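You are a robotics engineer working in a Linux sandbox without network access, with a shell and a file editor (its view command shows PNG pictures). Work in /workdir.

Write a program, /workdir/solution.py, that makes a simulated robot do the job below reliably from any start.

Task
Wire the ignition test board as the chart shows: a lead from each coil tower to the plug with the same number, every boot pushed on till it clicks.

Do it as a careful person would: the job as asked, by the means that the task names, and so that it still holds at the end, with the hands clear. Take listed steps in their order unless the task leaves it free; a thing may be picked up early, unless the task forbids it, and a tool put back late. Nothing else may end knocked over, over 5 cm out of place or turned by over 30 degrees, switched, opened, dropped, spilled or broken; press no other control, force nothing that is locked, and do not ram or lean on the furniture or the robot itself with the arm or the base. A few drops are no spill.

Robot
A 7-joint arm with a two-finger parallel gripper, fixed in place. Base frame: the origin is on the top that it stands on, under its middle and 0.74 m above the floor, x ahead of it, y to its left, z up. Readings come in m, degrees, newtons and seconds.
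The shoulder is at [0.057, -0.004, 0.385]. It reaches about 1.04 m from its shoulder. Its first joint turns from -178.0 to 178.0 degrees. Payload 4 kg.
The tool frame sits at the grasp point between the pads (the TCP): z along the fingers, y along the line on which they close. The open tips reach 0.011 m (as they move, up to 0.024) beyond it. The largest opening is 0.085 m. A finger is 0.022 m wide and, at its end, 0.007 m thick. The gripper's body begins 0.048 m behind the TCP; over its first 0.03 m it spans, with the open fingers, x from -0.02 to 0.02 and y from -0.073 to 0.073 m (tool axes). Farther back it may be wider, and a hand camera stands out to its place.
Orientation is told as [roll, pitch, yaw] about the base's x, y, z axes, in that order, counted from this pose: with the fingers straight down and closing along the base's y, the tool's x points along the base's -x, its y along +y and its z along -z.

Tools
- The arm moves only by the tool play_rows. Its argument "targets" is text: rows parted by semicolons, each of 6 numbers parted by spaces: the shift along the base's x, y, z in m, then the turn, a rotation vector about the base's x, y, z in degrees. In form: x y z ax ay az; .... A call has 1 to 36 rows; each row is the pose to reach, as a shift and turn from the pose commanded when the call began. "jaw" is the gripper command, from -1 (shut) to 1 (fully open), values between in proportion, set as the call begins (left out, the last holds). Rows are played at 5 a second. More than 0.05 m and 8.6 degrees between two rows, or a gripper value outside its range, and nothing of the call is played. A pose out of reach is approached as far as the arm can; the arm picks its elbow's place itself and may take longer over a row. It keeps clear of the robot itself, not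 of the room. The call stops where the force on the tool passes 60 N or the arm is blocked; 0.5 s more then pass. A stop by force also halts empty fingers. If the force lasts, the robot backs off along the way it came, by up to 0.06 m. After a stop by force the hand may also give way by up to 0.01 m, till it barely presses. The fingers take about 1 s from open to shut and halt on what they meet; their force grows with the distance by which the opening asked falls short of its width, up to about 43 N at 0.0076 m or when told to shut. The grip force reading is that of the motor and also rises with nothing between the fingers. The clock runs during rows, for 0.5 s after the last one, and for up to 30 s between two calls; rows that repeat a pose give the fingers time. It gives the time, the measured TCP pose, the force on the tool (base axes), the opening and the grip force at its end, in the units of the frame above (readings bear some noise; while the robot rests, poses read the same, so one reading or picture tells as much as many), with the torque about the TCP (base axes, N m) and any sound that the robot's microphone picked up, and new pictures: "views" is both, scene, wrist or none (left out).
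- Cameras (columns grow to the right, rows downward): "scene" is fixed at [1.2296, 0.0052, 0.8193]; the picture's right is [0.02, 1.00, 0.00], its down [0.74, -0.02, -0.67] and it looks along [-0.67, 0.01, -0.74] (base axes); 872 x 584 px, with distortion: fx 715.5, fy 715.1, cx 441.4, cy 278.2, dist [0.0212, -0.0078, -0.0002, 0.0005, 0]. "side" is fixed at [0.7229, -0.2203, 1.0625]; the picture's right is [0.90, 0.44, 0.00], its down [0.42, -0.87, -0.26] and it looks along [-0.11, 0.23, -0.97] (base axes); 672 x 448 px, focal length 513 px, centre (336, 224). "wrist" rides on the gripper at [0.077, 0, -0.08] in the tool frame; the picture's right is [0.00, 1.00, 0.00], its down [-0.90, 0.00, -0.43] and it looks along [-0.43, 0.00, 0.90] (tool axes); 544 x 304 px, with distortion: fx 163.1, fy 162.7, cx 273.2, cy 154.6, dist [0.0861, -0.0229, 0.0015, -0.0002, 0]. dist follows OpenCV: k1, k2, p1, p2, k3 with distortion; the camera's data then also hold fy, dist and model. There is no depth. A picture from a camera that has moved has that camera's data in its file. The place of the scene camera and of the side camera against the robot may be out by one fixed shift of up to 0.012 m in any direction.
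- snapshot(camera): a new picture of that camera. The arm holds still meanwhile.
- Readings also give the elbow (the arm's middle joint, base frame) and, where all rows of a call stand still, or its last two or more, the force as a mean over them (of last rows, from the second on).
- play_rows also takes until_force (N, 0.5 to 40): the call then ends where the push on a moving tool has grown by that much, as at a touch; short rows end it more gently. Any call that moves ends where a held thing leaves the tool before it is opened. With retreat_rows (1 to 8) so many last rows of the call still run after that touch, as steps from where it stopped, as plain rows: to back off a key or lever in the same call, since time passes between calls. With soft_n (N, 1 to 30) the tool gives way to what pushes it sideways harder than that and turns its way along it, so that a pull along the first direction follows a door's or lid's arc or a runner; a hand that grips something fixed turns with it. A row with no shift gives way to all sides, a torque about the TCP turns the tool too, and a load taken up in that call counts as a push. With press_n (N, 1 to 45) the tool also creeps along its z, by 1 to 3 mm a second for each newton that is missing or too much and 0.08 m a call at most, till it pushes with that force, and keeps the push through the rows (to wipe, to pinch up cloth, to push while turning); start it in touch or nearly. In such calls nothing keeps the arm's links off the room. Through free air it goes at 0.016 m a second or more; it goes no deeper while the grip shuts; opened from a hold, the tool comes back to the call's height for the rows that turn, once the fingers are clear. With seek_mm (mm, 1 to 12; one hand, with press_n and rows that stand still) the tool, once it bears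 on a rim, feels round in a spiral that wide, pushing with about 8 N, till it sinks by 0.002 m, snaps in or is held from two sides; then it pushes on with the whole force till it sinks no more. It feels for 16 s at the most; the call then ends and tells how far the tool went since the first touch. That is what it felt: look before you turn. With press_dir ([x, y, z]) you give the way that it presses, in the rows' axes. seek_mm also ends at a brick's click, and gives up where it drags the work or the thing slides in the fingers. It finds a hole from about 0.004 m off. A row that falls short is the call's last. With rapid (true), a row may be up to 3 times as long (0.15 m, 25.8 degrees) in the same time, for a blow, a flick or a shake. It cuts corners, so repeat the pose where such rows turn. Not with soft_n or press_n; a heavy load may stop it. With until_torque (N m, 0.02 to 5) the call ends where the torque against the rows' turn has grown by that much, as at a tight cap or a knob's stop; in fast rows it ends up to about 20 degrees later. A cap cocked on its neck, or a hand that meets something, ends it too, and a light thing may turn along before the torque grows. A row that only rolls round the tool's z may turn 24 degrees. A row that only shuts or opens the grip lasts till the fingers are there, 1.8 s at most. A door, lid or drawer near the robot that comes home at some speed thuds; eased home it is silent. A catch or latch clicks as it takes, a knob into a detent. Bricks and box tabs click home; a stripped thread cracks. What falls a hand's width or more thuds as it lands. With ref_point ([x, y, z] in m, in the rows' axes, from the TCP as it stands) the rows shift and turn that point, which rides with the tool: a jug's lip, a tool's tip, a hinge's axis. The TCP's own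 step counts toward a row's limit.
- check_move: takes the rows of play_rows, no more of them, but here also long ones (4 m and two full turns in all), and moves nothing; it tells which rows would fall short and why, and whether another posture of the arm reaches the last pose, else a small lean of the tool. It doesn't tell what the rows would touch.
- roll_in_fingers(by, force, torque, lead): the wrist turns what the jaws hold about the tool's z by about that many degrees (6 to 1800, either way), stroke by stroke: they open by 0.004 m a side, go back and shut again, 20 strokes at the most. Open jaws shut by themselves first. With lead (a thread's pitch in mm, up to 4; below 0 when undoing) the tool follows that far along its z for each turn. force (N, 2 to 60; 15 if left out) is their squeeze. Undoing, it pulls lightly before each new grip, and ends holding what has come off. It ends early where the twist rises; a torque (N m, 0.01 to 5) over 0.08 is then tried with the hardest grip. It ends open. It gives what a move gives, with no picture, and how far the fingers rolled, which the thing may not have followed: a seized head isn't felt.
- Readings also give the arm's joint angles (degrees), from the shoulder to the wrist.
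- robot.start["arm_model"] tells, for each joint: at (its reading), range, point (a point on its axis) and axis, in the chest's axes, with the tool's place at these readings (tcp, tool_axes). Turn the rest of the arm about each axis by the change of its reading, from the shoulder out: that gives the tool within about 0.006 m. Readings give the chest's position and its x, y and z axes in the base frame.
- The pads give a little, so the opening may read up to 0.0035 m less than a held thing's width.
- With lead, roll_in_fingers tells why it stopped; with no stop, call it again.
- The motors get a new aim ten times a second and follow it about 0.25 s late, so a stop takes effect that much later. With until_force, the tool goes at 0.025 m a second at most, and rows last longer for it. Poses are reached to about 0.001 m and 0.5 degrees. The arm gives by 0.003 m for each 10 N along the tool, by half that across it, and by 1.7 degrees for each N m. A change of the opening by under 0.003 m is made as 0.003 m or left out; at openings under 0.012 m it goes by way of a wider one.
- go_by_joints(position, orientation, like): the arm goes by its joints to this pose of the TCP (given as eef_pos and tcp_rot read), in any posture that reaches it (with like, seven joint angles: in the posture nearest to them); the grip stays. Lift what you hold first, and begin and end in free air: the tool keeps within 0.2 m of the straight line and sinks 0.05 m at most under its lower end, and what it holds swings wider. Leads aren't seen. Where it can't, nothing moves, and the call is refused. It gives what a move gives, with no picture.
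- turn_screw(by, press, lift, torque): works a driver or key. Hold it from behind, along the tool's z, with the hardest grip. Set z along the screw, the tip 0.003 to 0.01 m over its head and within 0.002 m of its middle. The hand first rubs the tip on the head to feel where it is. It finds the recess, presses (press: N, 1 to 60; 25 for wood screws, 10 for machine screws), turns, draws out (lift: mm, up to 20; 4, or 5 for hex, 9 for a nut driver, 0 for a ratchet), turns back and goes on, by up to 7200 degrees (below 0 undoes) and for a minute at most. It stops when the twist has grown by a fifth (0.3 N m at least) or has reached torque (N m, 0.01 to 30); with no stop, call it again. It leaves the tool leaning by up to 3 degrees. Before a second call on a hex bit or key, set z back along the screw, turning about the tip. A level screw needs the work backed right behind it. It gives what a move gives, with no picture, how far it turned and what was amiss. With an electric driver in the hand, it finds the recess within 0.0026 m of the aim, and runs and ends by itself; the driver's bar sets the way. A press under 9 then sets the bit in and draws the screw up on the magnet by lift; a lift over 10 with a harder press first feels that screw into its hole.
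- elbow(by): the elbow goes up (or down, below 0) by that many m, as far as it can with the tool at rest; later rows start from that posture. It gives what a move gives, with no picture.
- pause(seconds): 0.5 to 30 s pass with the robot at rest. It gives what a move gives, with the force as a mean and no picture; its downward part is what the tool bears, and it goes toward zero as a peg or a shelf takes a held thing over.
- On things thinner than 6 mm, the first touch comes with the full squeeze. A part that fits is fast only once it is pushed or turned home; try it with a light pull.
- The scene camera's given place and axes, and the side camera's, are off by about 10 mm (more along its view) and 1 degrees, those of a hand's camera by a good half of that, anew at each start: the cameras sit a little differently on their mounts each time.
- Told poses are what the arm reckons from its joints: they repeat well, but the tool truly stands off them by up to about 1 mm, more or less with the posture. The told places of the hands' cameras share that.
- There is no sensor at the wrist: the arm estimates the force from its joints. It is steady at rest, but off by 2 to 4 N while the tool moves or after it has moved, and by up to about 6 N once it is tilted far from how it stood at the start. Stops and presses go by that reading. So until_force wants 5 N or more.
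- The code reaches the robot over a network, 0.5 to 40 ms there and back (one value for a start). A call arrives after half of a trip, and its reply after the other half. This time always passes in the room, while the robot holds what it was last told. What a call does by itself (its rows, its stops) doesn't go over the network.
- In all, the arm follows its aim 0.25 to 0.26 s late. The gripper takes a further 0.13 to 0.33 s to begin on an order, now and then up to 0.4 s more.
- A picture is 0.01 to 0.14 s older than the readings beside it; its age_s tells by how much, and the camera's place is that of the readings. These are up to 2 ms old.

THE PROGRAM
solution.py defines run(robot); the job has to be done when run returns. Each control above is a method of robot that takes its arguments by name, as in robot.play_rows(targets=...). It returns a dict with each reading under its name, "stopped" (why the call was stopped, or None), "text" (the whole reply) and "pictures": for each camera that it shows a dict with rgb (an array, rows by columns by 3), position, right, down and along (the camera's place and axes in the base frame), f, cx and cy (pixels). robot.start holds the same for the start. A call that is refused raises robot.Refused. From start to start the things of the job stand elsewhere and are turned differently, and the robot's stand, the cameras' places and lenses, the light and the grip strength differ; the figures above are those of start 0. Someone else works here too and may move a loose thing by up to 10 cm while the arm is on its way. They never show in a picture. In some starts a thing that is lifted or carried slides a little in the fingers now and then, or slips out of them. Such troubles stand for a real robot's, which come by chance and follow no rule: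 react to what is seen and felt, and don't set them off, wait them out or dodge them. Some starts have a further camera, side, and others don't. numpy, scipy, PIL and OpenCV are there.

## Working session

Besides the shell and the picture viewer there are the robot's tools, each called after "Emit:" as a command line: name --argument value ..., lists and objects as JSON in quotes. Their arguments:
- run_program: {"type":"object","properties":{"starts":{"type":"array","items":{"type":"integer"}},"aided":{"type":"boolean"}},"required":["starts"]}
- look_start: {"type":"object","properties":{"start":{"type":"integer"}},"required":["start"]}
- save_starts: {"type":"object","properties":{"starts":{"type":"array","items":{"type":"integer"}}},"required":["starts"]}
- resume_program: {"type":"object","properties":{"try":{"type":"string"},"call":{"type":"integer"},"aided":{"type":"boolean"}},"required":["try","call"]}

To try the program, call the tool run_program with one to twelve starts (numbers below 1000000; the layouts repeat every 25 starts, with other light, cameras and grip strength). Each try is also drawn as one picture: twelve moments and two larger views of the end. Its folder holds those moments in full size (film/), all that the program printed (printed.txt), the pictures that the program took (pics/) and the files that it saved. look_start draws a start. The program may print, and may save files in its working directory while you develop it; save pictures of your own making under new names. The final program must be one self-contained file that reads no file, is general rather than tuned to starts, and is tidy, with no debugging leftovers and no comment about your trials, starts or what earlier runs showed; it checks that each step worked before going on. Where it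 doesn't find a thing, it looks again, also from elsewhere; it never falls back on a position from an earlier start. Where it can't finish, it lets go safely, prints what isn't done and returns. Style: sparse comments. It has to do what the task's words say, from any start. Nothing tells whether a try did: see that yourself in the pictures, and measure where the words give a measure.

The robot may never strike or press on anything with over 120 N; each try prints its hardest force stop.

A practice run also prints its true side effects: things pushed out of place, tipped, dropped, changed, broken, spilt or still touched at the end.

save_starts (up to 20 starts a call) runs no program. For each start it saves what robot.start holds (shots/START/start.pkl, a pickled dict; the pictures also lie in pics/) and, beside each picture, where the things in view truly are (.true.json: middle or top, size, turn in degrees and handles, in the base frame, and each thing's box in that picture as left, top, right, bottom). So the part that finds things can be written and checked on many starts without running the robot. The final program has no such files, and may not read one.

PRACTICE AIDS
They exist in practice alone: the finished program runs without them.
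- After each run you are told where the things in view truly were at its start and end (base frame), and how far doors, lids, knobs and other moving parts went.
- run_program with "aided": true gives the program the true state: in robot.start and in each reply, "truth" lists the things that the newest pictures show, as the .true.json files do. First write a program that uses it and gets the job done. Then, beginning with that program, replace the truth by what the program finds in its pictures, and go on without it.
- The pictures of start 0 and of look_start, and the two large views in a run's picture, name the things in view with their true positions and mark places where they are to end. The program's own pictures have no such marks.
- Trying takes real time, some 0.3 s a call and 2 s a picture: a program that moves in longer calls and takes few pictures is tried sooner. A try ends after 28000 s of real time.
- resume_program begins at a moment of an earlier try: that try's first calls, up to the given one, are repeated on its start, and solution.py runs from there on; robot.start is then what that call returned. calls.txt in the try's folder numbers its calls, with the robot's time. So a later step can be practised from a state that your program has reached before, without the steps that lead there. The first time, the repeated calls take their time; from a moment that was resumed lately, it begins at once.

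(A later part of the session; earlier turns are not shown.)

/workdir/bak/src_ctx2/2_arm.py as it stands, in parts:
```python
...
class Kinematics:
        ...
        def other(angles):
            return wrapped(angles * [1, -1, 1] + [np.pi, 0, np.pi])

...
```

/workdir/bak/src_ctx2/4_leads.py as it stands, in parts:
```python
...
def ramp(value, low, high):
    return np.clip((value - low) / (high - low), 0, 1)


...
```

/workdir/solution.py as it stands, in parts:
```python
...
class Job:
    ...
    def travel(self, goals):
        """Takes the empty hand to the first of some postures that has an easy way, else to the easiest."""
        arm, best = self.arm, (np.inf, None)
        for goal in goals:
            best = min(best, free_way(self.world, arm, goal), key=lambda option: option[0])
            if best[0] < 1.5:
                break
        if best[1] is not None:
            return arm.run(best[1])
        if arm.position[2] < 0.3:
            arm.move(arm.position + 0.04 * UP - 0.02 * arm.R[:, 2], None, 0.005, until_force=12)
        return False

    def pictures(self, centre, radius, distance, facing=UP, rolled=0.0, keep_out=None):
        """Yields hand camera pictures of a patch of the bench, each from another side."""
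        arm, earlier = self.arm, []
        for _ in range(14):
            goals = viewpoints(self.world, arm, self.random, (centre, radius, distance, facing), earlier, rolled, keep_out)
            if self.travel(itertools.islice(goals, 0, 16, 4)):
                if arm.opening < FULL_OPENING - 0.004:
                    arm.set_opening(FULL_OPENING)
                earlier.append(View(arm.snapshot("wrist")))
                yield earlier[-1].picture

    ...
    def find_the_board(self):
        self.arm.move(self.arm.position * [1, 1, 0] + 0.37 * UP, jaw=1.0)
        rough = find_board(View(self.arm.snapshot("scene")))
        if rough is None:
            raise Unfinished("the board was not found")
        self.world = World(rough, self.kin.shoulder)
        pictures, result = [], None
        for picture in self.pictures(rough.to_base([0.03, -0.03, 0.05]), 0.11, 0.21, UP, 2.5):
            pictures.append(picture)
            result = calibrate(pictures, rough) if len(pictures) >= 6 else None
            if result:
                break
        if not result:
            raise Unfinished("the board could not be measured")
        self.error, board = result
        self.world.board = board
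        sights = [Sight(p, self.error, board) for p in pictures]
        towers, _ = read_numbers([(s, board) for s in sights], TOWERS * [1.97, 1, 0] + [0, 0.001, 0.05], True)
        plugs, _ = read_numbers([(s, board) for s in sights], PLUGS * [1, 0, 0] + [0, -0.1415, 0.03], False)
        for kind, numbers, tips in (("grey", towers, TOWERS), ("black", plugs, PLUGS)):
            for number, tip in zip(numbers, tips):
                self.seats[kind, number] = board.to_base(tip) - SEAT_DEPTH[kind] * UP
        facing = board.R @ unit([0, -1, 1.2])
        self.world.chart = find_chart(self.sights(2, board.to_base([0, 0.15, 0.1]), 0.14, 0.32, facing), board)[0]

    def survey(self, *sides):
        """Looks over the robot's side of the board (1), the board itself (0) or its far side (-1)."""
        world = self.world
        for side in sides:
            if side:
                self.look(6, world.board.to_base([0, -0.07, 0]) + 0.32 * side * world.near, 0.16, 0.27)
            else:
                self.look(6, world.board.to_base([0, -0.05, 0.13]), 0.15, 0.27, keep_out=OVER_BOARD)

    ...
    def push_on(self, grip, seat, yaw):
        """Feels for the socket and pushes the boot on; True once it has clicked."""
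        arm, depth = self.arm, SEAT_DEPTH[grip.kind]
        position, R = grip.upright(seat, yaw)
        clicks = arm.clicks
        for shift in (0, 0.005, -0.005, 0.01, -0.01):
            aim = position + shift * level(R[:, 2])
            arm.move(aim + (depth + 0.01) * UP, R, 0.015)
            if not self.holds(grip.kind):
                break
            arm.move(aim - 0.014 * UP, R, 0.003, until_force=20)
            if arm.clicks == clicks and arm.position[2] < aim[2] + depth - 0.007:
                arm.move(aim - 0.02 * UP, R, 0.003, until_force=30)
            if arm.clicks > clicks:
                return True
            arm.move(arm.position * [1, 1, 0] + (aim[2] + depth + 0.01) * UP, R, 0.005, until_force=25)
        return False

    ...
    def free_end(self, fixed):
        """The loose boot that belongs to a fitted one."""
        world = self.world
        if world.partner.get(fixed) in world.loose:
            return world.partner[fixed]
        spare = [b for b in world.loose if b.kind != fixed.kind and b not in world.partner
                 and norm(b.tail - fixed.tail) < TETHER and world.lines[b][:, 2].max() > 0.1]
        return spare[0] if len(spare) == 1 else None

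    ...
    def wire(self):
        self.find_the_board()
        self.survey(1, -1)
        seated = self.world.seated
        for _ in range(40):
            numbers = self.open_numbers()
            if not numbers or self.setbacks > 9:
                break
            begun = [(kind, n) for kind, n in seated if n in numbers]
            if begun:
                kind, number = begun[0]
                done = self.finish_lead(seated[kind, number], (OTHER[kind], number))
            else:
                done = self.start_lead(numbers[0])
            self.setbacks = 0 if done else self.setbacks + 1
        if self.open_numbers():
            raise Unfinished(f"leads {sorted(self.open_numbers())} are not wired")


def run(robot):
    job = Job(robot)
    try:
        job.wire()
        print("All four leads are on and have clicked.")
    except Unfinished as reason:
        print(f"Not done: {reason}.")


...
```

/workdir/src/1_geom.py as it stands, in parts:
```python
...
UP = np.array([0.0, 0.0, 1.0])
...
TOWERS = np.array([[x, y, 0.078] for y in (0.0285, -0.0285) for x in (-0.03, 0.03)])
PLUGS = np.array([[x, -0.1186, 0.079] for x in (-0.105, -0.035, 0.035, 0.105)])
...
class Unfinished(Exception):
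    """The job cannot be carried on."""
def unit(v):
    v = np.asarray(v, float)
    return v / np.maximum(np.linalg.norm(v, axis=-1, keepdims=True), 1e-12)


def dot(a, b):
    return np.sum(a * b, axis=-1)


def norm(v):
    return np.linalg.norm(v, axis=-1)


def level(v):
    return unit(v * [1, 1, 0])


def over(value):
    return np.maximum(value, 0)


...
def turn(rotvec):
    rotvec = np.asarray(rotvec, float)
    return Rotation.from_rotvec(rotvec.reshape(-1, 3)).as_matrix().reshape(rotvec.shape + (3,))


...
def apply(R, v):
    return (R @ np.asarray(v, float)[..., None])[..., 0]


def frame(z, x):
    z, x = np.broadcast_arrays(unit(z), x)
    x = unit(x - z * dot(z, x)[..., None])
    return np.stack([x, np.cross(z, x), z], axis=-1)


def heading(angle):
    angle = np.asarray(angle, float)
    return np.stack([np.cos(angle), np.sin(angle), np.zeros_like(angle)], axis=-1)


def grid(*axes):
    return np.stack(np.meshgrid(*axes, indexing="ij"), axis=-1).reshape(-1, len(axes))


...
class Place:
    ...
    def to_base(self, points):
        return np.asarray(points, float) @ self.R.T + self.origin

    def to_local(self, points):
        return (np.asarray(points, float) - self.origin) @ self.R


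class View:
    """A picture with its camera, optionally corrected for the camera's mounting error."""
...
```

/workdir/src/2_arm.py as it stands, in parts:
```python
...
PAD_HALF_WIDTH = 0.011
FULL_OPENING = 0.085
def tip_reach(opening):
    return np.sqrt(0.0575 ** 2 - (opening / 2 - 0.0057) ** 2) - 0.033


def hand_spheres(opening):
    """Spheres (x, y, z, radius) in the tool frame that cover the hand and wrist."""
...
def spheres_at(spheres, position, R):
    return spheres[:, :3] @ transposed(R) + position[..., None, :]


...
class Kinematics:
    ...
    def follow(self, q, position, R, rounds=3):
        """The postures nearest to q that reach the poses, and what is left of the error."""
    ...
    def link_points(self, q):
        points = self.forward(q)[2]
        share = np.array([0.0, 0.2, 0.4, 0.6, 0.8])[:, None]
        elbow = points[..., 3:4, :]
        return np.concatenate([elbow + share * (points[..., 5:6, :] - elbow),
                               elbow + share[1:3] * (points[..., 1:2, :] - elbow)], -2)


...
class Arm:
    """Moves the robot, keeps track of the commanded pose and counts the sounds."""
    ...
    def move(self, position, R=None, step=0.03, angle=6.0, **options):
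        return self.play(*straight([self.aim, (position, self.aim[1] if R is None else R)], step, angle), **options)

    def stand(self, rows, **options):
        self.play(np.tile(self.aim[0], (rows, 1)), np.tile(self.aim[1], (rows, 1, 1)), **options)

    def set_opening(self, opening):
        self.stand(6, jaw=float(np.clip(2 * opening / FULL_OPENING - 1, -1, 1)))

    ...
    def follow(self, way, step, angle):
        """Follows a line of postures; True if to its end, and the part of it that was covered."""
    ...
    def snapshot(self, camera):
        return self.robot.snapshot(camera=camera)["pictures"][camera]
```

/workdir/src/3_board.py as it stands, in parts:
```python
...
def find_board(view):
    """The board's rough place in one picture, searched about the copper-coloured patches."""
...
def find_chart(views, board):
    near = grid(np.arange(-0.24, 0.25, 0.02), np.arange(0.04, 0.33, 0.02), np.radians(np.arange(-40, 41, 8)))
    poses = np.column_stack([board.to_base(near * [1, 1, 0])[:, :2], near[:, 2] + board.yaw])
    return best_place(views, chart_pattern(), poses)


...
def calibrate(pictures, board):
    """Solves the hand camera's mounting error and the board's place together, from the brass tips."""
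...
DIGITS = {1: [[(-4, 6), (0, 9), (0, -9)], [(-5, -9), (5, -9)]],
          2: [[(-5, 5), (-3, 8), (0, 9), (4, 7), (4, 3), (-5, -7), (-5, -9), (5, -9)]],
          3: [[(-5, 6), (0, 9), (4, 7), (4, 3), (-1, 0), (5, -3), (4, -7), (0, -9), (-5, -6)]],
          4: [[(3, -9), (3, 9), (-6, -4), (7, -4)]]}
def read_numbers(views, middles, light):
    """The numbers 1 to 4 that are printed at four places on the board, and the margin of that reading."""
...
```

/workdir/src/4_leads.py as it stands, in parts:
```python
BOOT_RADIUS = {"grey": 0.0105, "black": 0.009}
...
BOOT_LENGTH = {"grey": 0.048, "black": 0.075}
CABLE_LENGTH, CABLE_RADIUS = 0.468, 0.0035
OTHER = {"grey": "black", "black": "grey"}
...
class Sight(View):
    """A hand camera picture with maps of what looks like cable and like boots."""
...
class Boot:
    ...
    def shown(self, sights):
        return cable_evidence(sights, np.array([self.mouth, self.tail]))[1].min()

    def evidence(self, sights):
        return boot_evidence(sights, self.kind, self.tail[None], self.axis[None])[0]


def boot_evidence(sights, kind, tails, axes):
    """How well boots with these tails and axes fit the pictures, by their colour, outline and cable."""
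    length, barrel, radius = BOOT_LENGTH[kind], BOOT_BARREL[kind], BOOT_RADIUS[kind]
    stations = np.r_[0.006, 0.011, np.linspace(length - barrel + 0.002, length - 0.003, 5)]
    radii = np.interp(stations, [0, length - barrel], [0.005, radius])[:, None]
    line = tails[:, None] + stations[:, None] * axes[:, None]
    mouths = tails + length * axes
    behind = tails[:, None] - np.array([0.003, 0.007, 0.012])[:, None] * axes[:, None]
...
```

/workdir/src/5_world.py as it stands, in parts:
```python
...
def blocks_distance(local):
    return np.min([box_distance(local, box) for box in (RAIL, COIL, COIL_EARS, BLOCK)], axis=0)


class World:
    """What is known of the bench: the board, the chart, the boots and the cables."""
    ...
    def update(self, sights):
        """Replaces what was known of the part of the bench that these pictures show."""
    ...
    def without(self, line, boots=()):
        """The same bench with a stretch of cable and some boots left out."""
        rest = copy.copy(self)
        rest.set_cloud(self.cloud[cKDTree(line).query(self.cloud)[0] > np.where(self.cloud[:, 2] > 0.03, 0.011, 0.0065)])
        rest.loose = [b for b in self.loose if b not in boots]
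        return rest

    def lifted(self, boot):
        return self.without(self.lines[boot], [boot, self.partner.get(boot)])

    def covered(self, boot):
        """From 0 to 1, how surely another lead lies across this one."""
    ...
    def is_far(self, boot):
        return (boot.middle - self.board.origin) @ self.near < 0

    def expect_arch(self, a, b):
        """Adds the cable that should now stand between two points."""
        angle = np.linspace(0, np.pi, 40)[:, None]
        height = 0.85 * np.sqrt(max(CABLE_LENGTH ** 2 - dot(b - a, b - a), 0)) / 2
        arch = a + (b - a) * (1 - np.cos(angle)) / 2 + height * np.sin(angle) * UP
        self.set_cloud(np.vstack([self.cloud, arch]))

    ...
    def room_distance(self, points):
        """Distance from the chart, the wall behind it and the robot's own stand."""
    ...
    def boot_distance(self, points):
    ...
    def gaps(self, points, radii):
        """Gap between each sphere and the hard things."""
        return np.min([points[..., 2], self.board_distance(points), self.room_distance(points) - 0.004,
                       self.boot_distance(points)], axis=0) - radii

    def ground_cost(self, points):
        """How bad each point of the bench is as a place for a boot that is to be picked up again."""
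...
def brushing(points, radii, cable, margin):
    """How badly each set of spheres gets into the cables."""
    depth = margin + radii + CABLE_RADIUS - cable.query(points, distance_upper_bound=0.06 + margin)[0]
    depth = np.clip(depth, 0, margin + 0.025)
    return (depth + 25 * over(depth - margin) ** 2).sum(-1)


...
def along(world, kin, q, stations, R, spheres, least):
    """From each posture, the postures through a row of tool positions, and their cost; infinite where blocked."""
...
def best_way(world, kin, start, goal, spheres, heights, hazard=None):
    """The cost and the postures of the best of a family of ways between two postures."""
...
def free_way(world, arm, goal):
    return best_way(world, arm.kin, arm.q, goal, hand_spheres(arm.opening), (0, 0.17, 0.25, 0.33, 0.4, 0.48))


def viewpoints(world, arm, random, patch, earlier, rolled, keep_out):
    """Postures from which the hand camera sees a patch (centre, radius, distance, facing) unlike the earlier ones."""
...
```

```bash
cd /workdir && cat > src/6_plan.py <<'E'
SEAT_DEPTH = {"grey": 0.0175, "black": 0.033}
GRIP_PLACES = {"grey": (0.016, 0.021), "black": (0.024, 0.034, 0.044)}
GRIP_SLANTS = [(np.radians(slant), side) for side, slants in ((1, (15, 25, 35, 45, 52)), (-1, (5, 15, 25)))
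               for slant in slants]
CABLE_SLANTS = [(side * np.radians(slant), side) for side in (1, -1) for slant in (-20, 0, 20, 35, 48, 60)]
APPROACH, RETREAT, HOVER, LIFT = 0.06, 0.14, 0.05, 0.07
# The black boot of a lead that hangs from its upright grey boot is this far aside and below.
HANG_ASIDE, HANG_DROP = 0.1, 0.25
TETHER = 0.36

Grasp = namedtuple("Grasp", "position R opening approach lifted")
Choice = namedtuple("Choice", "cost grasp grip yaw hovering spot")
Plan = namedtuple("Plan", "cost grasp way choice")
NO_PLAN = Plan(np.inf, None, None, None)


def cheapest(options, default=None):
    return min(options, key=lambda option: option[0], default=default)


def hand_axes(axis, outward, slant, side):
    """Tool axes for a hold across an axis from one side of it; side 1 has the camera toward the axis' head."""
    cos, sin = np.cos(slant)[..., None], np.sin(slant)[..., None]
    return frame(sin * axis - cos * outward, np.asarray(side)[..., None] * (cos * axis + sin * outward))


def curl_of(line):
    """1 where a line turns to the left, seen from above, and -1 where it turns to the right."""
    steps = np.diff(line, axis=0)
    return np.sign(np.cross(steps[:-1], steps[1:])[:, 2].sum() + 1e-12)


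class Grip:
    """Where a boot sits in the tool frame, and the side to which its cable bends."""

    def __init__(self, boot, curl, position, R):
        self.kind = boot.kind
        self.mouth, self.tail, self.axis = (boot.mouth - position) @ R, (boot.tail - position) @ R, boot.axis @ R
        self.bend = curl * unit(np.cross(boot.axis, UP)) @ R

    def spheres(self):
        line = self.mouth - np.arange(0.008, BOOT_LENGTH[self.kind], 0.012)[:, None] * self.axis
        return np.vstack([hand_spheres(2 * BOOT_RADIUS[self.kind]),
                          np.column_stack([line, np.full(len(line), BOOT_RADIUS[self.kind])])])

    def upright(self, mouth, yaw):
        """The tool poses that hold the boot upright with its mouth at a point."""
        R = frame(-UP, heading(yaw)) @ frame(self.axis, np.array([0.0, 1.0, 0.0])).T
        return mouth - R @ self.mouth, R

    def hanging(self, R):
        """The side on which the rest of the lead hangs from the upright boot."""
        return level(level(R @ self.bend) + 0.27 * level(R[..., 2]))

    def winding(self, position, R, anchor):
        """How far the hand is on the side of the boot to which the cable runs to its fixed end."""
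        axis, z = R @ self.axis, R[..., 2]
        outward, halfway = unit(dot(z, axis)[..., None] * axis - z), unit(axis - UP)
        side = outward - 2 * dot(outward, halfway)[..., None] * halfway
        return over(dot(side, level(anchor - position)) - 0.15)


def reaching(world, kin, position, R, shifts):
    """For each pose its best postures after some shifts, and its worst strain over them."""
    q, strain = kin.postures(position, R)
    q, strain = q[np.arange(len(q)), strain.argmin(1)], np.where(np.isfinite(strain.min(1)), 0, np.inf)
    postures = []
    for shift in shifts:
        moved, error = kin.follow(q, position + shift, R, 6)
        clear = world.gaps(kin.link_points(moved), kin.LINK_RADIUS).min(-1) > 0.04
        strain = np.maximum(strain, np.where(clear & (error < 0.001), kin.strain(moved), np.inf))
        postures.append(moved)
    return postures, strain


def crowding(world, spheres, position, R, shifts, least):
    """The cost of the hand's nearness to other things, over a few shifts of each pose."""
    points = np.stack([spheres_at(spheres, position + shift, R) for shift in shifts], 1)
    gap = world.gaps(points, spheres[:, 3])
    body = gap[..., spheres[:, 2] < -0.015].min((1, 2))
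    cost = np.where(gap.min((1, 2)) > least, 100 * over(0.013 - body), np.inf)
    return cost + 10 * brushing(points, spheres[:, 3], world.cable, 0.004).sum(1)


def insertions(world, kin, grip, seat):
    """The ways to push a held boot onto its seat: their costs, turns about the vertical and hovering postures."""
    yaws = np.radians(np.arange(0, 360, 12))
    position, R = grip.upright(seat, yaws)
    shifts = [-back * R[..., 2] for back in (0, 0.025, APPROACH)] + [0.02 * UP, HOVER * UP]
    cost = crowding(world, hand_spheres(2 * BOOT_RADIUS[grip.kind] + 0.01), position, R, shifts, 0.001)
    free = np.isfinite(cost)
    postures, strain = reaching(world, kin, position[free], R[free], [HOVER * UP, shifts[2][free], -0.005 * UP])
    good = np.isfinite(strain)
    return (cost[free] + strain)[good], yaws[free][good], postures[0][good]


def find_grasps(world, kin, centres, axes, radius, slants):
    """The grasps of a round part at some places and slants: each with its cost, and the place and slant it uses."""
    rolls = np.radians(np.arange(0, 360, 12))
    place, shape, roll = grid(range(len(centres)), range(len(slants)), range(len(rolls))).T
    slant, side = np.array(slants)[shape].T
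    R = hand_axes(axes[place], apply(frame(axes, UP + 1e-3 * world.back)[place], heading(rolls[roll])), slant, side)
    openings = 2 * radius + np.array([0.016, 0.009])
    shut, opened = hand_spheres(2 * radius), [hand_spheres(opening) for opening in openings]
    tips = np.vstack([s[s[:, 2] > 0.015] for s in (shut, opened[0])])
    depth = np.full(len(R), 0.014)
    for _ in range(5):
        position = centres[place] - depth[:, None] * R[..., 2]
        depth += over(0.0012 - world.gaps(spheres_at(tips, position, R), tips[:, 3]).min(1))
    bite = (tip_reach(2 * radius) - depth) * np.cos(slant) + PAD_HALF_WIDTH * np.abs(np.sin(slant))
    bite -= 0.0048 if radius > CABLE_RADIUS else 0
    keep = np.flatnonzero((bite > 0) & (R[:, 2, 2] < 0.1))
    position, R = (centres[place] - depth[:, None] * R[..., 2])[keep], R[keep]
    costs = []
    for opening, spheres in zip(openings, opened):
        cost = crowding(world, spheres, position, R, [-back * R[..., 2] for back in (0, 0.02, APPROACH)], 0.0005)
        fingers = np.vstack([s[s[:, 2] > -0.015] for s in (spheres, shut)])
        caught = brushing(spheres_at(fingers, position, R), fingers[:, 3], world.cable, 0.001)
        costs.append(cost + 90 * caught + 70 * (openings[0] - opening))
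    cost = np.min(costs, axis=0) + 350 * over(0.0045 - bite[keep])
    cost += 0.3 * crowding(world, shut, position, R, [share * LIFT * UP for share in (0, 0.5, 1)], 0.0005)
    free = np.flatnonzero(np.isfinite(cost))
    (approach, lifted, _), strain = reaching(world, kin, position[free], R[free],
                                             [-APPROACH * R[free][..., 2], LIFT * UP, 0 * UP])
    opening = openings[np.argmin(costs, axis=0)]
    return [(cost[i] + strain[k], Grasp(position[i], R[i], opening[i], approach[k], lifted[k]), place[keep[i]], shape[keep[i]])
            for k, i in enumerate(free) if np.isfinite(strain[k])]


def landings(world, seat):
    """Open spots on the robot's side for the free boot of a lead that is fixed at this seat, and their costs."""
    angle, length = grid(np.radians(np.arange(0, 360, 10)), np.arange(0.2, 0.31, 0.02)).T
    spots = seat * [1, 1, 0] + length[:, None] * heading(angle)
    body = spots[:, None] - np.array([0.02, 0.07])[:, None] * heading(angle)[:, None]
    cost = 0.6 * world.ground_cost(body).sum(1) + 120 * (length - 0.25) ** 2
    cost += 25 * over(0.14 - (spots - world.board.origin) @ world.near)
    cost += 25 * brushing(body[:, 1:] + np.array([0.08, 0.14, 0.2])[:, None] * UP, 0.03, world.arches, 0.02)
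    best = np.argsort(cost)[:min(40, np.isfinite(cost).sum())]
    return spots[best], cost[best]


def landing_costs(grip, yaws, seat, spots, costs):
    """For each turn of the hand and each spot, the cost of leaving the free boot there."""
    R, toward = grip.upright(seat, yaws)[1], level(spots - seat)
    agrees = grip.hanging(R) @ toward.T
    return costs + 2 * (1 - agrees) + 8 * over(0.7 - agrees) + 6 * over(-level(R[..., 2]) @ toward.T - 0.35)


def fitting_choices(world, kin, boot, seat, anchor, noise):
    """The likeliest grasps and insertions for a boot; anchor is the tail of the lead's other boot if that is on."""
    line = world.lines[boot]
    places = np.array(GRIP_PLACES[boot.kind])[:, None]
    grasps = find_grasps(world.without(line[:3], [boot]), kin, boot.mouth - places * boot.axis,
                         np.tile(boot.axis, (len(places), 1)), boot.radius, GRIP_SLANTS)
    rest = world.lifted(boot)
    spots, spot_costs = landings(rest, seat)
    choices, best, known = [], np.inf, {}
    for cost, grasp, *kind in sorted(grasps, key=lambda option: option[0]):
        if cost > best + 1:
            break
        grip = Grip(boot, curl_of(line), grasp.position, grasp.R)
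        if tuple(kind) not in known:
            known[tuple(kind)] = insertions(rest, kin, grip, seat)
        costs, yaws, hovering = known[tuple(kind)]
        costs = (cost + noise() + costs + 0.2 * norm(grasp.lifted - hovering))[:, None]
        if anchor is None:
            costs = costs + landing_costs(grip, yaws, seat, spots, spot_costs)
        else:
            costs += 8 * (grip.winding(*grasp[:2], anchor) + grip.winding(*grip.upright(seat, yaws), anchor))[:, None]
        for i in np.argsort(costs.min(1))[:4] if costs.size else ():
            spot = spots[costs[i].argmin()] if anchor is None else None
            choices.append(Choice(costs[i].min(), grasp, grip, yaws[i], hovering[i], spot))
            best = min(best, choices[-1].cost)
    return sorted(choices, key=lambda choice: choice.cost)


def hanging_hazard(world, length):
    """The cost of dragging a hanging lead over the bench or through what stands on it, or of holding it past the edge."""
    def hazard(places, axes):
        column = places[..., None, :] - np.linspace(0.3, 1, 4)[:, None] * length * UP
        cost = 0.6 * brushing(column, 0.04, world.arches, 0.02).sum(1)
        cost += over(0.08 - world.room_distance(column)).sum((1, 2)) + over(axes[..., 2, 2] + 0.2).sum(1)
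        cost += 2 * over(-0.16 - world.board.to_local(places)[..., 1]).sum(1)
        return cost + 50 * (norm(np.diff(places[..., :2], axis=1)) * over(length + 0.06 - places[:, 1:, 2])).sum(1)

    return hazard


def tether_hazard(world, anchor, length, grip=None):
    """The cost of pulling a cable taut, of dragging it through the arches and of winding it round the hand."""
    def hazard(places, axes):
        ends = places + axes @ grip.tail if grip else places
        stretch = norm(ends - anchor)
        cost = 25 * over(stretch - np.maximum(length, stretch[:, :1])).sum(1)
        share = np.linspace(0.25, 0.85, 5)[:, None]
        line = anchor + share * (ends[..., None, :] - anchor) + 0.07 * np.sin(np.pi * share) * UP
        cost += 1.5 * (brushing(line, 0.0, world.arches, 0.02) * ramp(ends[..., 2], 0.4, 0.15)).sum(1)
        return cost + 0.6 * grip.winding(ends, axes, anchor).sum(1) if grip else cost

    return hazard


def first_carry(world, kin, choice, seat):
    """Lets the lead hang over its spot, sets its free boot down there and goes on to the tower."""
    grip, spheres = choice.grip, choice.grip.spheres()
    hover, R = grip.upright(seat + HOVER * UP, choice.yaw)
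    low = choice.spot - HANG_ASIDE * grip.hanging(R) + (HANG_DROP - 0.03) * UP - R @ grip.mouth
    q = kin.follow(choice.hovering, low, R, 12)[0]
    rising, cost = along(world, kin, q, low + np.linspace(0, 0.12, 4)[:, None] * UP, R, spheres, 0.01)
    if not np.isfinite(cost):
        return np.inf, None
    before, lifting = best_way(world, kin, choice.grasp.lifted, rising[-1], spheres, (0.3, 0.38, 0.46),
                               hanging_hazard(world, HANG_DROP))
    after, onward = best_way(world, kin, rising[0], choice.hovering, spheres, (0, 0.2, 0.26),
                             tether_hazard(world, choice.spot + 0.07 * UP, TETHER - 0.05))
    if lifting is None or onward is None:
        return np.inf, None
    return cost + 0.5 * (before + after), np.vstack([lifting, rising[-2:0:-1], onward])


def second_carry(world, kin, choice, anchor):
    cost, way = best_way(world, kin, choice.grasp.lifted, choice.hovering, choice.grip.spheres(),
                         (0.17, 0.22, 0.27, 0.32, 0.37), tether_hazard(world, anchor, TETHER, choice.grip))
    return 0.5 * cost, way


def plan_fitting(world, kin, boot, seat, anchor, noise):
    """The best whole plan for taking a boot to its seat, out of a few unlike choices."""
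    rest, best, tried = world.lifted(boot), NO_PLAN, []
    for choice in fitting_choices(world, kin, boot, seat, anchor, noise):
        if choice.cost > best.cost - 1.5 or len(tried) >= (8 if best is NO_PLAN else 5):
            break
        postures = np.r_[choice.grasp.lifted, choice.hovering]
        if all(norm(postures - other) > 0.55 for other in tried):
            tried.append(postures)
            cost, way = first_carry(rest, kin, choice, seat) if anchor is None else second_carry(rest, kin, choice, anchor)
            best = cheapest([best, Plan(choice.cost + cost, choice.grasp, way, choice)])
    return best


def best_curl(world, kin, seat):
    """The cost of seating the grey boot of a lead that lies well, and the way that such a lead has to curl."""
    spots, spot_costs = landings(world, seat)
    boot = Boot("grey", GRIP_PLACES["grey"][1] * world.near, world.near)
    options = [(np.inf, 1)]
    for slant, side in GRIP_SLANTS:
        R = hand_axes(boot.axis, UP, slant, side)
        grips = {curl: Grip(boot, curl, -0.016 * R[:, 2], R) for curl in (1, -1)}
        costs, yaws, _ = insertions(world, kin, grips[1], seat)
        options += [((costs[:, None] + landing_costs(grip, yaws, seat, spots, spot_costs)).min(initial=np.inf), curl)
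                    for curl, grip in grips.items()]
    return cheapest(options)


def cable_grasps(world, kin, boot, wanted, noise):
    """A few unlike grasps of a cable near a wanted distance from its boot: cost, grasp, distance and way along it."""
    line = world.lines[boot]
    lengths = np.r_[0, np.cumsum(norm(np.diff(line, axis=0)))]
    seen = world.cable.query(line)[0] < 0.004
    places = np.array([i for i in range(3, len(line) - 3, 2) if seen[i - 1:i + 2].all() and abs(lengths[i] - wanted) < 0.15])
    if len(places) == 0:
        return []
    centres = np.array([world.cloud[norm(world.cloud - line[i]) < 0.0075].mean(0) for i in places])
    centres[:, 2] = np.maximum(centres[:, 2], CABLE_RADIUS + 0.0005)
    axes = unit(line[places + 2] - line[places - 2])
    costs = 14 * np.abs(lengths[places] - wanted) + 20 * over(-0.19 - world.board.to_local(centres)[:, 1])
    options = [(cost + costs[i] + 3 * abs(grasp.R[2, 1]) + noise(), grasp, lengths[places[i]], axes[i])
               for cost, grasp, i, _ in find_grasps(world.without(line), kin, centres, axes, CABLE_RADIUS, CABLE_SLANTS)]
    kept = []
    for option in sorted(options, key=lambda option: option[0]):
        if len(kept) < 4 and all(norm(option[1].lifted - other[1].lifted) > 0.5 for other in kept):
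            kept.append(option)
    return kept


def plan_laying(world, kin, grasp, stations, R, costs, heights, hazard):
    """Out of some rows of positions that lay a held cable down, the best one with the way to its beginning."""
    spheres = hand_spheres(0.025)
    (q,), strain = reaching(world, kin, stations[-1], R, [0 * UP])
    costs = costs + strain + 0.2 * norm(q - grasp.lifted)
    best = np.argsort(costs)[:min(60, np.isfinite(costs).sum())]
    rising, cost = along(world, kin, q[best], stations[::-1, best], R[best], spheres, 0.004)
    cost += costs[best] - strain[best]
    plans = [NO_PLAN]
    for i in np.argsort(cost)[:min(3, np.isfinite(cost).sum())]:
        extra, way = best_way(world, kin, grasp.lifted, rising[i, -1], spheres, heights, hazard)
        if way is not None:
            plans.append(Plan(cost[i] + 0.5 * extra, grasp, np.vstack([way, rising[i, -2::-1]]), None))
    return cheapest(plans)


def lying_places(world, kin, grey_leg, black_leg):
    """Places on the robot's side for a folded lead: its bend, the way from its boots to there, and the costs."""
    x, y, angle = grid(np.arange(0.18, 0.51, 0.03), np.arange(-0.19, 0.1, 0.03), np.radians(np.arange(0, 360, 15))).T
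    bends, ways = world.board.origin + x[:, None] * world.near + y[:, None] * world.back, heading(angle)
    sides = np.array([-0.035, 0.035])[:, None, None] * np.cross(UP, ways)[:, None, None]
    body = bends[:, None, None] + sides - np.linspace(0, max(grey_leg, black_leg), 8)[:, None] * ways[:, None, None]
    local = world.board.to_local(body)
    grey = bends - (grey_leg - 0.02) * ways
    cost = world.ground_cost(grey[:, None] + sides[:, :, 0]).mean(1) + 4 * over(-0.17 - local[..., 1]).sum((1, 2))
    cost += 8 * over(0.03 - world.boot_distance(body + 0.01 * UP)).sum((1, 2))
    cost += 6 * brushing(body, 0.015, world.cable, 0).sum(1) + 4 * over(0.04 - blocks_distance(local)).sum((1, 2))
    fits = (blocks_distance(local) > 0.01) & (world.room_distance(body + 0.07 * UP) > 0.03) & (local[..., 1] > -0.23)
    cost[~(fits & (np.abs(local[..., 0]) < 0.55)).all((1, 2))] = np.inf
    best = np.argsort(cost)[:min(200, np.isfinite(cost).sum())]
    bends, ways, grey, cost = bends[best], ways[best], grey[best], cost[best]
    for slant in np.radians([15, 35]):
        R = hand_axes(-ways, UP, slant, 1)
        position = grey + 0.011 * UP - 0.017 * R[..., 2]
        strain = reaching(world, kin, position, R, [0 * UP, LIFT * UP])[1]
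        strain += crowding(world, hand_spheres(0.04), position, R, [0.01 * UP, LIFT * UP, -APPROACH * R[..., 2]], 0)
        cost += 0.5 * np.minimum(strain, 3)
    return bends, ways, cost


def plan_fetch(world, kin, boot, curl, noise):
    """Takes a lead by its middle and lays it on the robot's side, curling the given way from its grey boot."""
    rest, best = world.lifted(boot), NO_PLAN
    for cost, grasp, held, axis in cable_grasps(world, kin, boot, CABLE_LENGTH / 2, noise):
        if cost > best.cost - 3:
            break
        if boot.kind == "black":
            held, axis = CABLE_LENGTH - held, -axis
        legs = held + BOOT_LENGTH["grey"] - 0.025, CABLE_LENGTH - held + BOOT_LENGTH["black"] - 0.025
        bends, ways, costs = lying_places(rest, kin, *legs)
        R = frame(UP, curl * np.cross(UP, ways)) @ frame(UP, axis).T @ grasp.R
        righting = np.cross(UP, R[..., 2])
        R = np.vstack([turn(share * righting) @ R for share in (0, 0.4, 0.8)])
        costs = np.concatenate([costs + 1.5 * share ** 2 * dot(righting, righting) for share in (0, 0.4, 0.8)])
        bends, ways, hang = np.tile(bends, (3, 1)), np.tile(ways, (3, 1)), max(legs)
        curve = np.array([[1.07, 1.22], [1.03, 1.0], [0.8, 0.85], [0.52, 0.62], [0.24, 0.36], [0, 0.13]]) * hang
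        stations = bends - curve[:, :1, None] * ways + curve[:, 1:, None] * UP
        plan = plan_laying(rest, kin, grasp, stations, R, cost + costs, hang + np.array([0.07, 0.16, 0.26, 0.35]),
                           hanging_hazard(rest, hang))
        best = cheapest([best, plan])
    return best


def plan_shift(world, kin, fixed, noise):
    """Takes a half fitted lead by its cable and lays its free boot on an open spot, pointing away from the other."""
    rest, best = world.lifted(fixed), NO_PLAN
    spots, spot_costs = landings(rest, fixed.mouth)
    for cost, grasp, held, axis in cable_grasps(world, kin, fixed, CABLE_LENGTH - 0.08, noise):
        if cost > best.cost - 3:
            break
        hang = CABLE_LENGTH - held + BOOT_LENGTH[OTHER[fixed.kind]]
        spot, dip, roll = grid(range(len(spots)), np.radians([15, 35, 55]), np.radians([-35, 0, 35])).T
        spot = spot.astype(int)
        outward = level(spots[spot] - fixed.mouth)
        onward = np.cos(dip)[:, None] * outward - np.sin(dip)[:, None] * UP
        R = turn(roll[:, None] * onward) @ frame(onward, UP) @ frame(axis, -grasp.R[:, 2]).T
        R = R @ grasp.R
        low = spots[spot] - 0.85 * hang * unit(onward - 0.4 * UP)
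        stations = low + np.array([0.1, 0.05, 0])[:, None, None] * UP
        costs = cost + spot_costs[spot] + roll ** 2 + 40 * over(norm(stations[0] - fixed.tail) - 0.8 * held)
        hanging, tether = hanging_hazard(rest, hang), tether_hazard(rest, fixed.tail, 0.8 * held)
        plan = plan_laying(rest, kin, grasp, stations, R, costs, hang + np.array([0.04, 0.1, 0.16]),
                           lambda *way: hanging(*way) + tether(*way))
        best = cheapest([best, plan])
    return best
E
cat > src/7_job.py <<'E'
OVER_BOARD = (-0.17, 0.17, -0.17, 0.08, 0.33)
HELD_WIDTH = {"grey": (0.012, 0.025), "black": (0.01, 0.022), "cable": (0.0012, 0.009)}


class Job:
    def __init__(self, robot):
        self.arm = Arm(robot)
        self.kin = self.arm.kin
        self.random = np.random.default_rng(1)
        self.world = self.error = None
        self.seats = {}
        self.setbacks = self.moves = self.pops = 0

    def noise(self):
        """A random cost that makes each new attempt differ from the last."""
        return self.random.random() * min(0.6 * self.setbacks, 2.5)

    def travel(self, goals):
        """Takes the empty hand to the first of some postures that has an easy way, else to the easiest."""
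        arm, best = self.arm, (np.inf, None)
        for goal in goals:
            best = cheapest([best, free_way(self.world, arm, goal)])
            if best[0] < 1.5:
                break
        if best[1] is not None:
            return arm.run(best[1])
        if arm.position[2] < 0.3:
            arm.move(arm.position + 0.04 * UP - 0.02 * arm.R[:, 2], None, 0.005, until_force=12)
        return False

    def pictures(self, centre, radius, distance, facing=UP, rolled=0.0, keep_out=None):
        """Yields hand camera pictures of a patch of the bench, each from another side."""
        arm, earlier = self.arm, []
        for _ in range(14):
            goals = viewpoints(self.world, arm, self.random, (centre, radius, distance, facing), earlier, rolled, keep_out)
            if self.travel(itertools.islice(goals, 0, 16, 4)):
                if arm.opening < FULL_OPENING - 0.004:
                    arm.set_opening(FULL_OPENING)
                earlier.append(View(arm.snapshot("wrist")))
                yield earlier[-1].picture

    def sights(self, count, *patch, **options):
        pictures = itertools.islice(self.pictures(*patch, **options), count)
        return [Sight(p, self.error, self.world.board) for p in pictures]

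    def look(self, count, *patch, **options):
        sights = self.sights(count, *patch, **options)
        if len(sights) < 3:
            return
        seated = self.world.seated
        for key, boot in list(seated.items()):
            if boot.looks_off(sights) and boot.looks_off(self.sights(5, boot.middle, 0.03, 0.2)):
                del seated[key]
        self.world.update(sights)

    def survey(self, *sides):
        """Looks over the robot's side of the board (1), the board itself (0) or its far side (-1)."""
        board, near = self.world.board, self.world.near
        for side in sides:
            if side:
                self.look(6, board.to_base([0, -0.07, 0]) + 0.32 * side * near, 0.16, 0.27)
            else:
                self.pops = self.arm.pops
                self.look(6, board.to_base([0, -0.05, 0.13]), 0.15, 0.27, keep_out=OVER_BOARD)

    def look_closer(self, boot, count, *patch):
        """The same boot after a closer look; None where it is no longer there."""
        self.look(count, *patch)
        same = [b for b in self.world.loose if b.kind == boot.kind and norm(b.middle - boot.middle) < 0.02]
        return same[0] if same else None

    def find_the_board(self):
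        self.arm.move(self.arm.position * [1, 1, 0] + 0.37 * UP, jaw=1.0)
        rough = find_board(View(self.arm.snapshot("scene")))
        if rough is None:
            raise Unfinished("the board was not found")
        self.world = World(rough, self.kin.shoulder)
        pictures, result = [], None
        for picture in self.pictures(rough.to_base([0.03, -0.03, 0.05]), 0.11, 0.21, UP, 2.5):
            pictures.append(picture)
            result = calibrate(pictures, rough) if len(pictures) >= 6 else None
            if result:
                break
        if not result:
            raise Unfinished("the board could not be measured")
        self.error, board = result
        self.world.board = board
        sights = [Sight(p, self.error, board) for p in pictures]
        towers, _ = read_numbers([(s, board) for s in sights], TOWERS * [1.97, 1, 0] + [0, 0.001, 0.05], True)
        plugs, _ = read_numbers([(s, board) for s in sights], PLUGS * [1, 0, 0] + [0, -0.1415, 0.03], False)
        for kind, numbers, tips in (("grey", towers, TOWERS), ("black", plugs, PLUGS)):
            for number, tip in zip(numbers, tips):
                self.seats[kind, number] = board.to_base(tip) - SEAT_DEPTH[kind] * UP
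        facing = board.R @ unit([0, -1, 1.2])
        self.world.chart = find_chart(self.sights(2, board.to_base([0, 0.15, 0.1]), 0.14, 0.32, facing), board)[0]

    def holds(self, kind):
        return HELD_WIDTH[kind][0] < self.arm.opening < HELD_WIDTH[kind][1]

    def take(self, grasp, kind, boot):
        """Grasps a boot or its cable, unless it has been moved, and lifts it a little."""
        arm, position, R = self.arm, grasp.position, grasp.R
        arm.set_opening(grasp.opening)
        if not self.travel([grasp.approach]):
            return False
        sights = 6 * [Sight(arm.snapshot("wrist"), self.error, self.world.board, arm.opening)]
        if kind != "cable" and boot.shown(sights) > 3 and boot.evidence(sights) < 0.3:
            return False
        arm.move(position - 0.02 * R[:, 2], R, 0.015)
        arm.move(position + (0.0015 if kind == "cable" else 0) * R[:, 2], R, 0.005, until_force=12)
        arm.set_opening(0)
        if self.holds(kind):
            arm.move(position + LIFT * UP, R, 0.015)
        if not self.holds(kind):
            self.let_go(grasp.opening)
        return self.holds(kind)

    def carry(self, plan, kind, boot):
        """Takes a boot or its cable along a planned way; what doesn't get there is put back."""
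        if not self.take(plan.grasp, kind, boot):
            return False
        self.world = self.world.lifted(boot)
        if self.arm.run(plan.way, 0.03, 6) and self.holds(kind):
            return True
        self.put_back(plan.grasp, kind)
        return False

    def put_back(self, grasp, kind):
        arm = self.arm
        if self.holds(kind):
            there = norm(arm.position - grasp.position) < LIFT + 0.03
            arm.move(grasp.position + 0.003 * UP if there else arm.position * [1, 1, 0], None, 0.005, until_force=10)
        self.let_go(grasp.opening)

    def let_go(self, opening):
        """Opens the fingers and draws them straight back, as far as there is room."""
        arm, z = self.arm, self.arm.R[:, 2]
        arm.move(arm.position, arm.R)
        arm.set_opening(opening)
        for back in (RETREAT, 0.1):
            stations = arm.position - np.linspace(APPROACH, back, 3)[:, None] * z
            if along(self.world, self.kin, arm.q, stations, arm.R, hand_spheres(opening), 0.012)[1] < 1.5:
                break
        else:
            back = APPROACH
        arm.move(arm.position - back * z, None, 0.015)

    def push_on(self, grip, seat, yaw):
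        """Feels for the socket and pushes the boot on; True once it has clicked."""
        arm, clicks = self.arm, self.arm.clicks
        position, R = grip.upright(seat + (SEAT_DEPTH[grip.kind] + 0.006) * UP, yaw)
        for shift in (0, 0.007, -0.007):
            arm.move(position + shift * level(R[:, 2]) + 0.006 * UP, R, 0.015)
            if not self.holds(grip.kind):
                break
            arm.move(arm.aim[0] - 0.006 * UP, R, 0.005, until_force=12)
            arm.stand(3, press_n=26, press_dir=[0, 0, -1], seek_mm=7)
            if arm.clicks == clicks and arm.position[2] < position[2] - 0.013:
                arm.move(arm.position - 0.02 * UP, None, 0.003, until_force=36)
            if arm.clicks > clicks:
                return True
            arm.move(arm.position * [1, 1, 0] + (position[2] + 0.006) * UP, None, 0.005)
        return False

    def fit(self, boot, key, plan, anchor):
        """Takes a boot to its tower or plug and pushes it on."""
        seat, choice = self.seats[key], plan.choice
        done = self.carry(plan, boot.kind, boot)
        if done and not self.push_on(choice.grip, seat, choice.yaw):
            self.arm.follow(plan.way[::-1], 0.03, 6)
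            self.put_back(plan.grasp, boot.kind)
            done = False
        if not done:
            self.survey(1, 0)
            return False
        self.let_go(2 * boot.radius + 0.012)
        other_end = choice.spot if anchor is None else anchor
        self.world.seated[key] = Boot(boot.kind, seat, -UP)
        self.world.expect_arch(self.world.seated[key].tail, other_end)
        self.look(6, (seat + other_end) / 2 * [1, 1, 0] + 0.13 * UP, 0.15, 0.27, keep_out=OVER_BOARD)
        return True

    def lay(self, plan, boot):
        """Moves a lead by its cable."""
        laid = plan is not NO_PLAN and self.carry(plan, "cable", boot)
        if laid:
            self.moves += 1
            self.let_go(0.025)
        return laid

    def fetch(self, boots, curl):
        """Lays one of these leads on the robot's side, curling the given way."""
        world = self.world
        boot = min(boots, key=lambda b: 3 * world.covered(b) + 3 * (b not in world.partner) + (b.kind == "black")
                   + 3 * norm(b.middle - world.board.origin) + self.noise())
        side = -1 if world.is_far(boot) else 1
        boot = self.look_closer(boot, 5, world.lines[boot].mean(0), 0.12, 0.19)
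        laid = boot and self.lay(plan_fetch(self.world, self.kin, boot, curl, self.noise), boot)
        self.survey(1 if laid else side)
        return laid

    def start_lead(self, number):
        """Fits the grey boot of the lead that lies best, or else lays a lead where and how it is needed."""
        world, seat = self.world, self.seats["grey", number]
        near = [b for b in world.loose if not world.is_far(b)]
        ideal, curl = best_curl(world, self.kin, seat)
        if not near:
            self.survey(*((-1,) if self.setbacks < 2 else (1, 0, -1)))
            return bool(self.world.loose) and self.fetch(self.world.loose, curl)
        options = [(choice.cost + 3 * world.covered(boot), boot) for boot in near if boot.kind == "grey"
                   for choice in fitting_choices(world, self.kin, boot, seat, None, self.noise)[:1]]
        cost, boot = cheapest(options, (np.inf, None))
        bearable = ideal + 5 + 3 * (len(near) > 2) + 3 * self.moves + self.setbacks
        if cost < bearable:
            boot = self.look_closer(boot, 4, boot.middle, 0.06, 0.17)
            if boot is None:
                self.survey(1)
                return False
            plan = plan_fitting(self.world, self.kin, boot, seat, None, self.noise)
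            if plan.cost < bearable + 5:
                return self.fit(boot, ("grey", number), plan, None)
        near = [b for b in self.world.loose if not world.is_far(b)]
        return bool(near) and self.fetch(near, curl)

    def free_end(self, fixed):
        """The loose boot that belongs to a fitted one."""
        world = self.world
        if world.partner.get(fixed) in world.loose:
            return world.partner[fixed]
        spare = [b for b in world.loose if b.kind != fixed.kind and b not in world.partner
                 and norm(b.tail - fixed.tail) < TETHER and world.lines[b][:, 2].max() > 0.1]
        return spare[0] if len(spare) == 1 else None

    def finish_lead(self, fixed, key):
        """Fits the other boot of a half fitted lead, or else moves it to where it can be taken."""
        boot = self.free_end(fixed)
        self.look(*((4, boot.middle, 0.06, 0.17) if boot else (6, self.world.lines[fixed][-1], 0.12, 0.22)))
        if fixed not in self.world.seated.values():
            return False
        boot = self.free_end(fixed)
        if boot:
            plan = plan_fitting(self.world, self.kin, boot, self.seats[key], fixed.tail, self.noise)
            if plan.cost < 12 + 3 * self.moves + 2 * self.setbacks:
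                return self.fit(boot, key, plan, fixed.tail)
        shifted = (boot or self.setbacks > 0) and self.lay(plan_shift(self.world, self.kin, fixed, self.noise), fixed)
        self.survey(0, 1)
        return shifted

    def open_numbers(self):
        """The leads still to do, in the order of their plugs from the far side on."""
        order = sorted(DIGITS, key=lambda n: self.seats["black", n] @ self.world.near)
        return [n for n in order if any((kind, n) not in self.world.seated for kind in OTHER)]

    def next_step(self):
        seated, numbers = self.world.seated, self.open_numbers()
        begun = [(kind, n) for kind, n in seated if n in numbers]
        if not begun:
            return self.start_lead(numbers[0])
        kind, number = begun[self.setbacks // 2 % len(begun)]
        return self.finish_lead(seated[kind, number], (OTHER[kind], number))

    def wire(self):
        self.find_the_board()
        self.survey(1)
        for _ in range(45):
            count = len(self.world.seated)
            self.setbacks += not self.next_step()
            if len(self.world.seated) > count:
                self.setbacks = self.moves = 0
            if self.arm.pops > self.pops:
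                self.survey(0)
            if not self.open_numbers() or self.setbacks + self.moves > 10:
                break
        if self.open_numbers():
            raise Unfinished(f"leads {sorted(self.open_numbers())} are not wired")


def run(robot):
    job = Job(robot)
    try:
        job.wire()
        print("All four leads are on and have clicked.")
    except Unfinished as reason:
        print(f"Not done: {reason}.")
E
python3 - <<'E'
s=open('/workdir/src/4_leads.py').read()
s=s.replace('''        return boot_evidence(sights, self.kind, self.tail[None], self.axis[None])[0]
''','''        return boot_evidence(sights, self.kind, self.tail[None], self.axis[None])[0]

    def looks_off(self, sights):
        """Whether the pictures show that a seated boot is gone, or stands too high."""
        if len(sights) < 3 or self.shown(sights) < 3:
            return False
        rises = np.array([-0.002, 0, 0.002, 0.007, 0.011, 0.015, 0.019, 0.023])[:, None]
        scores = boot_evidence(sights, self.kind, self.tail + rises * UP, np.tile(self.axis, (len(rises), 1)))
        return scores[:3].max() < max(0.3, scores[3:].max() - 0.04)
''')
open('/workdir/src/4_leads.py','w').write(s)
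E
cat dev/load.py
```

```text
import glob, pickle, json, time, sys, os
for f in sorted(glob.glob('/workdir/src/*.py')): exec(compile(open(f).read(), f, 'exec'))
sys.path.insert(0,'/workdir/dev'); from mont import mont
np.set_printoptions(precision=3,suppress=True,linewidth=170)
```

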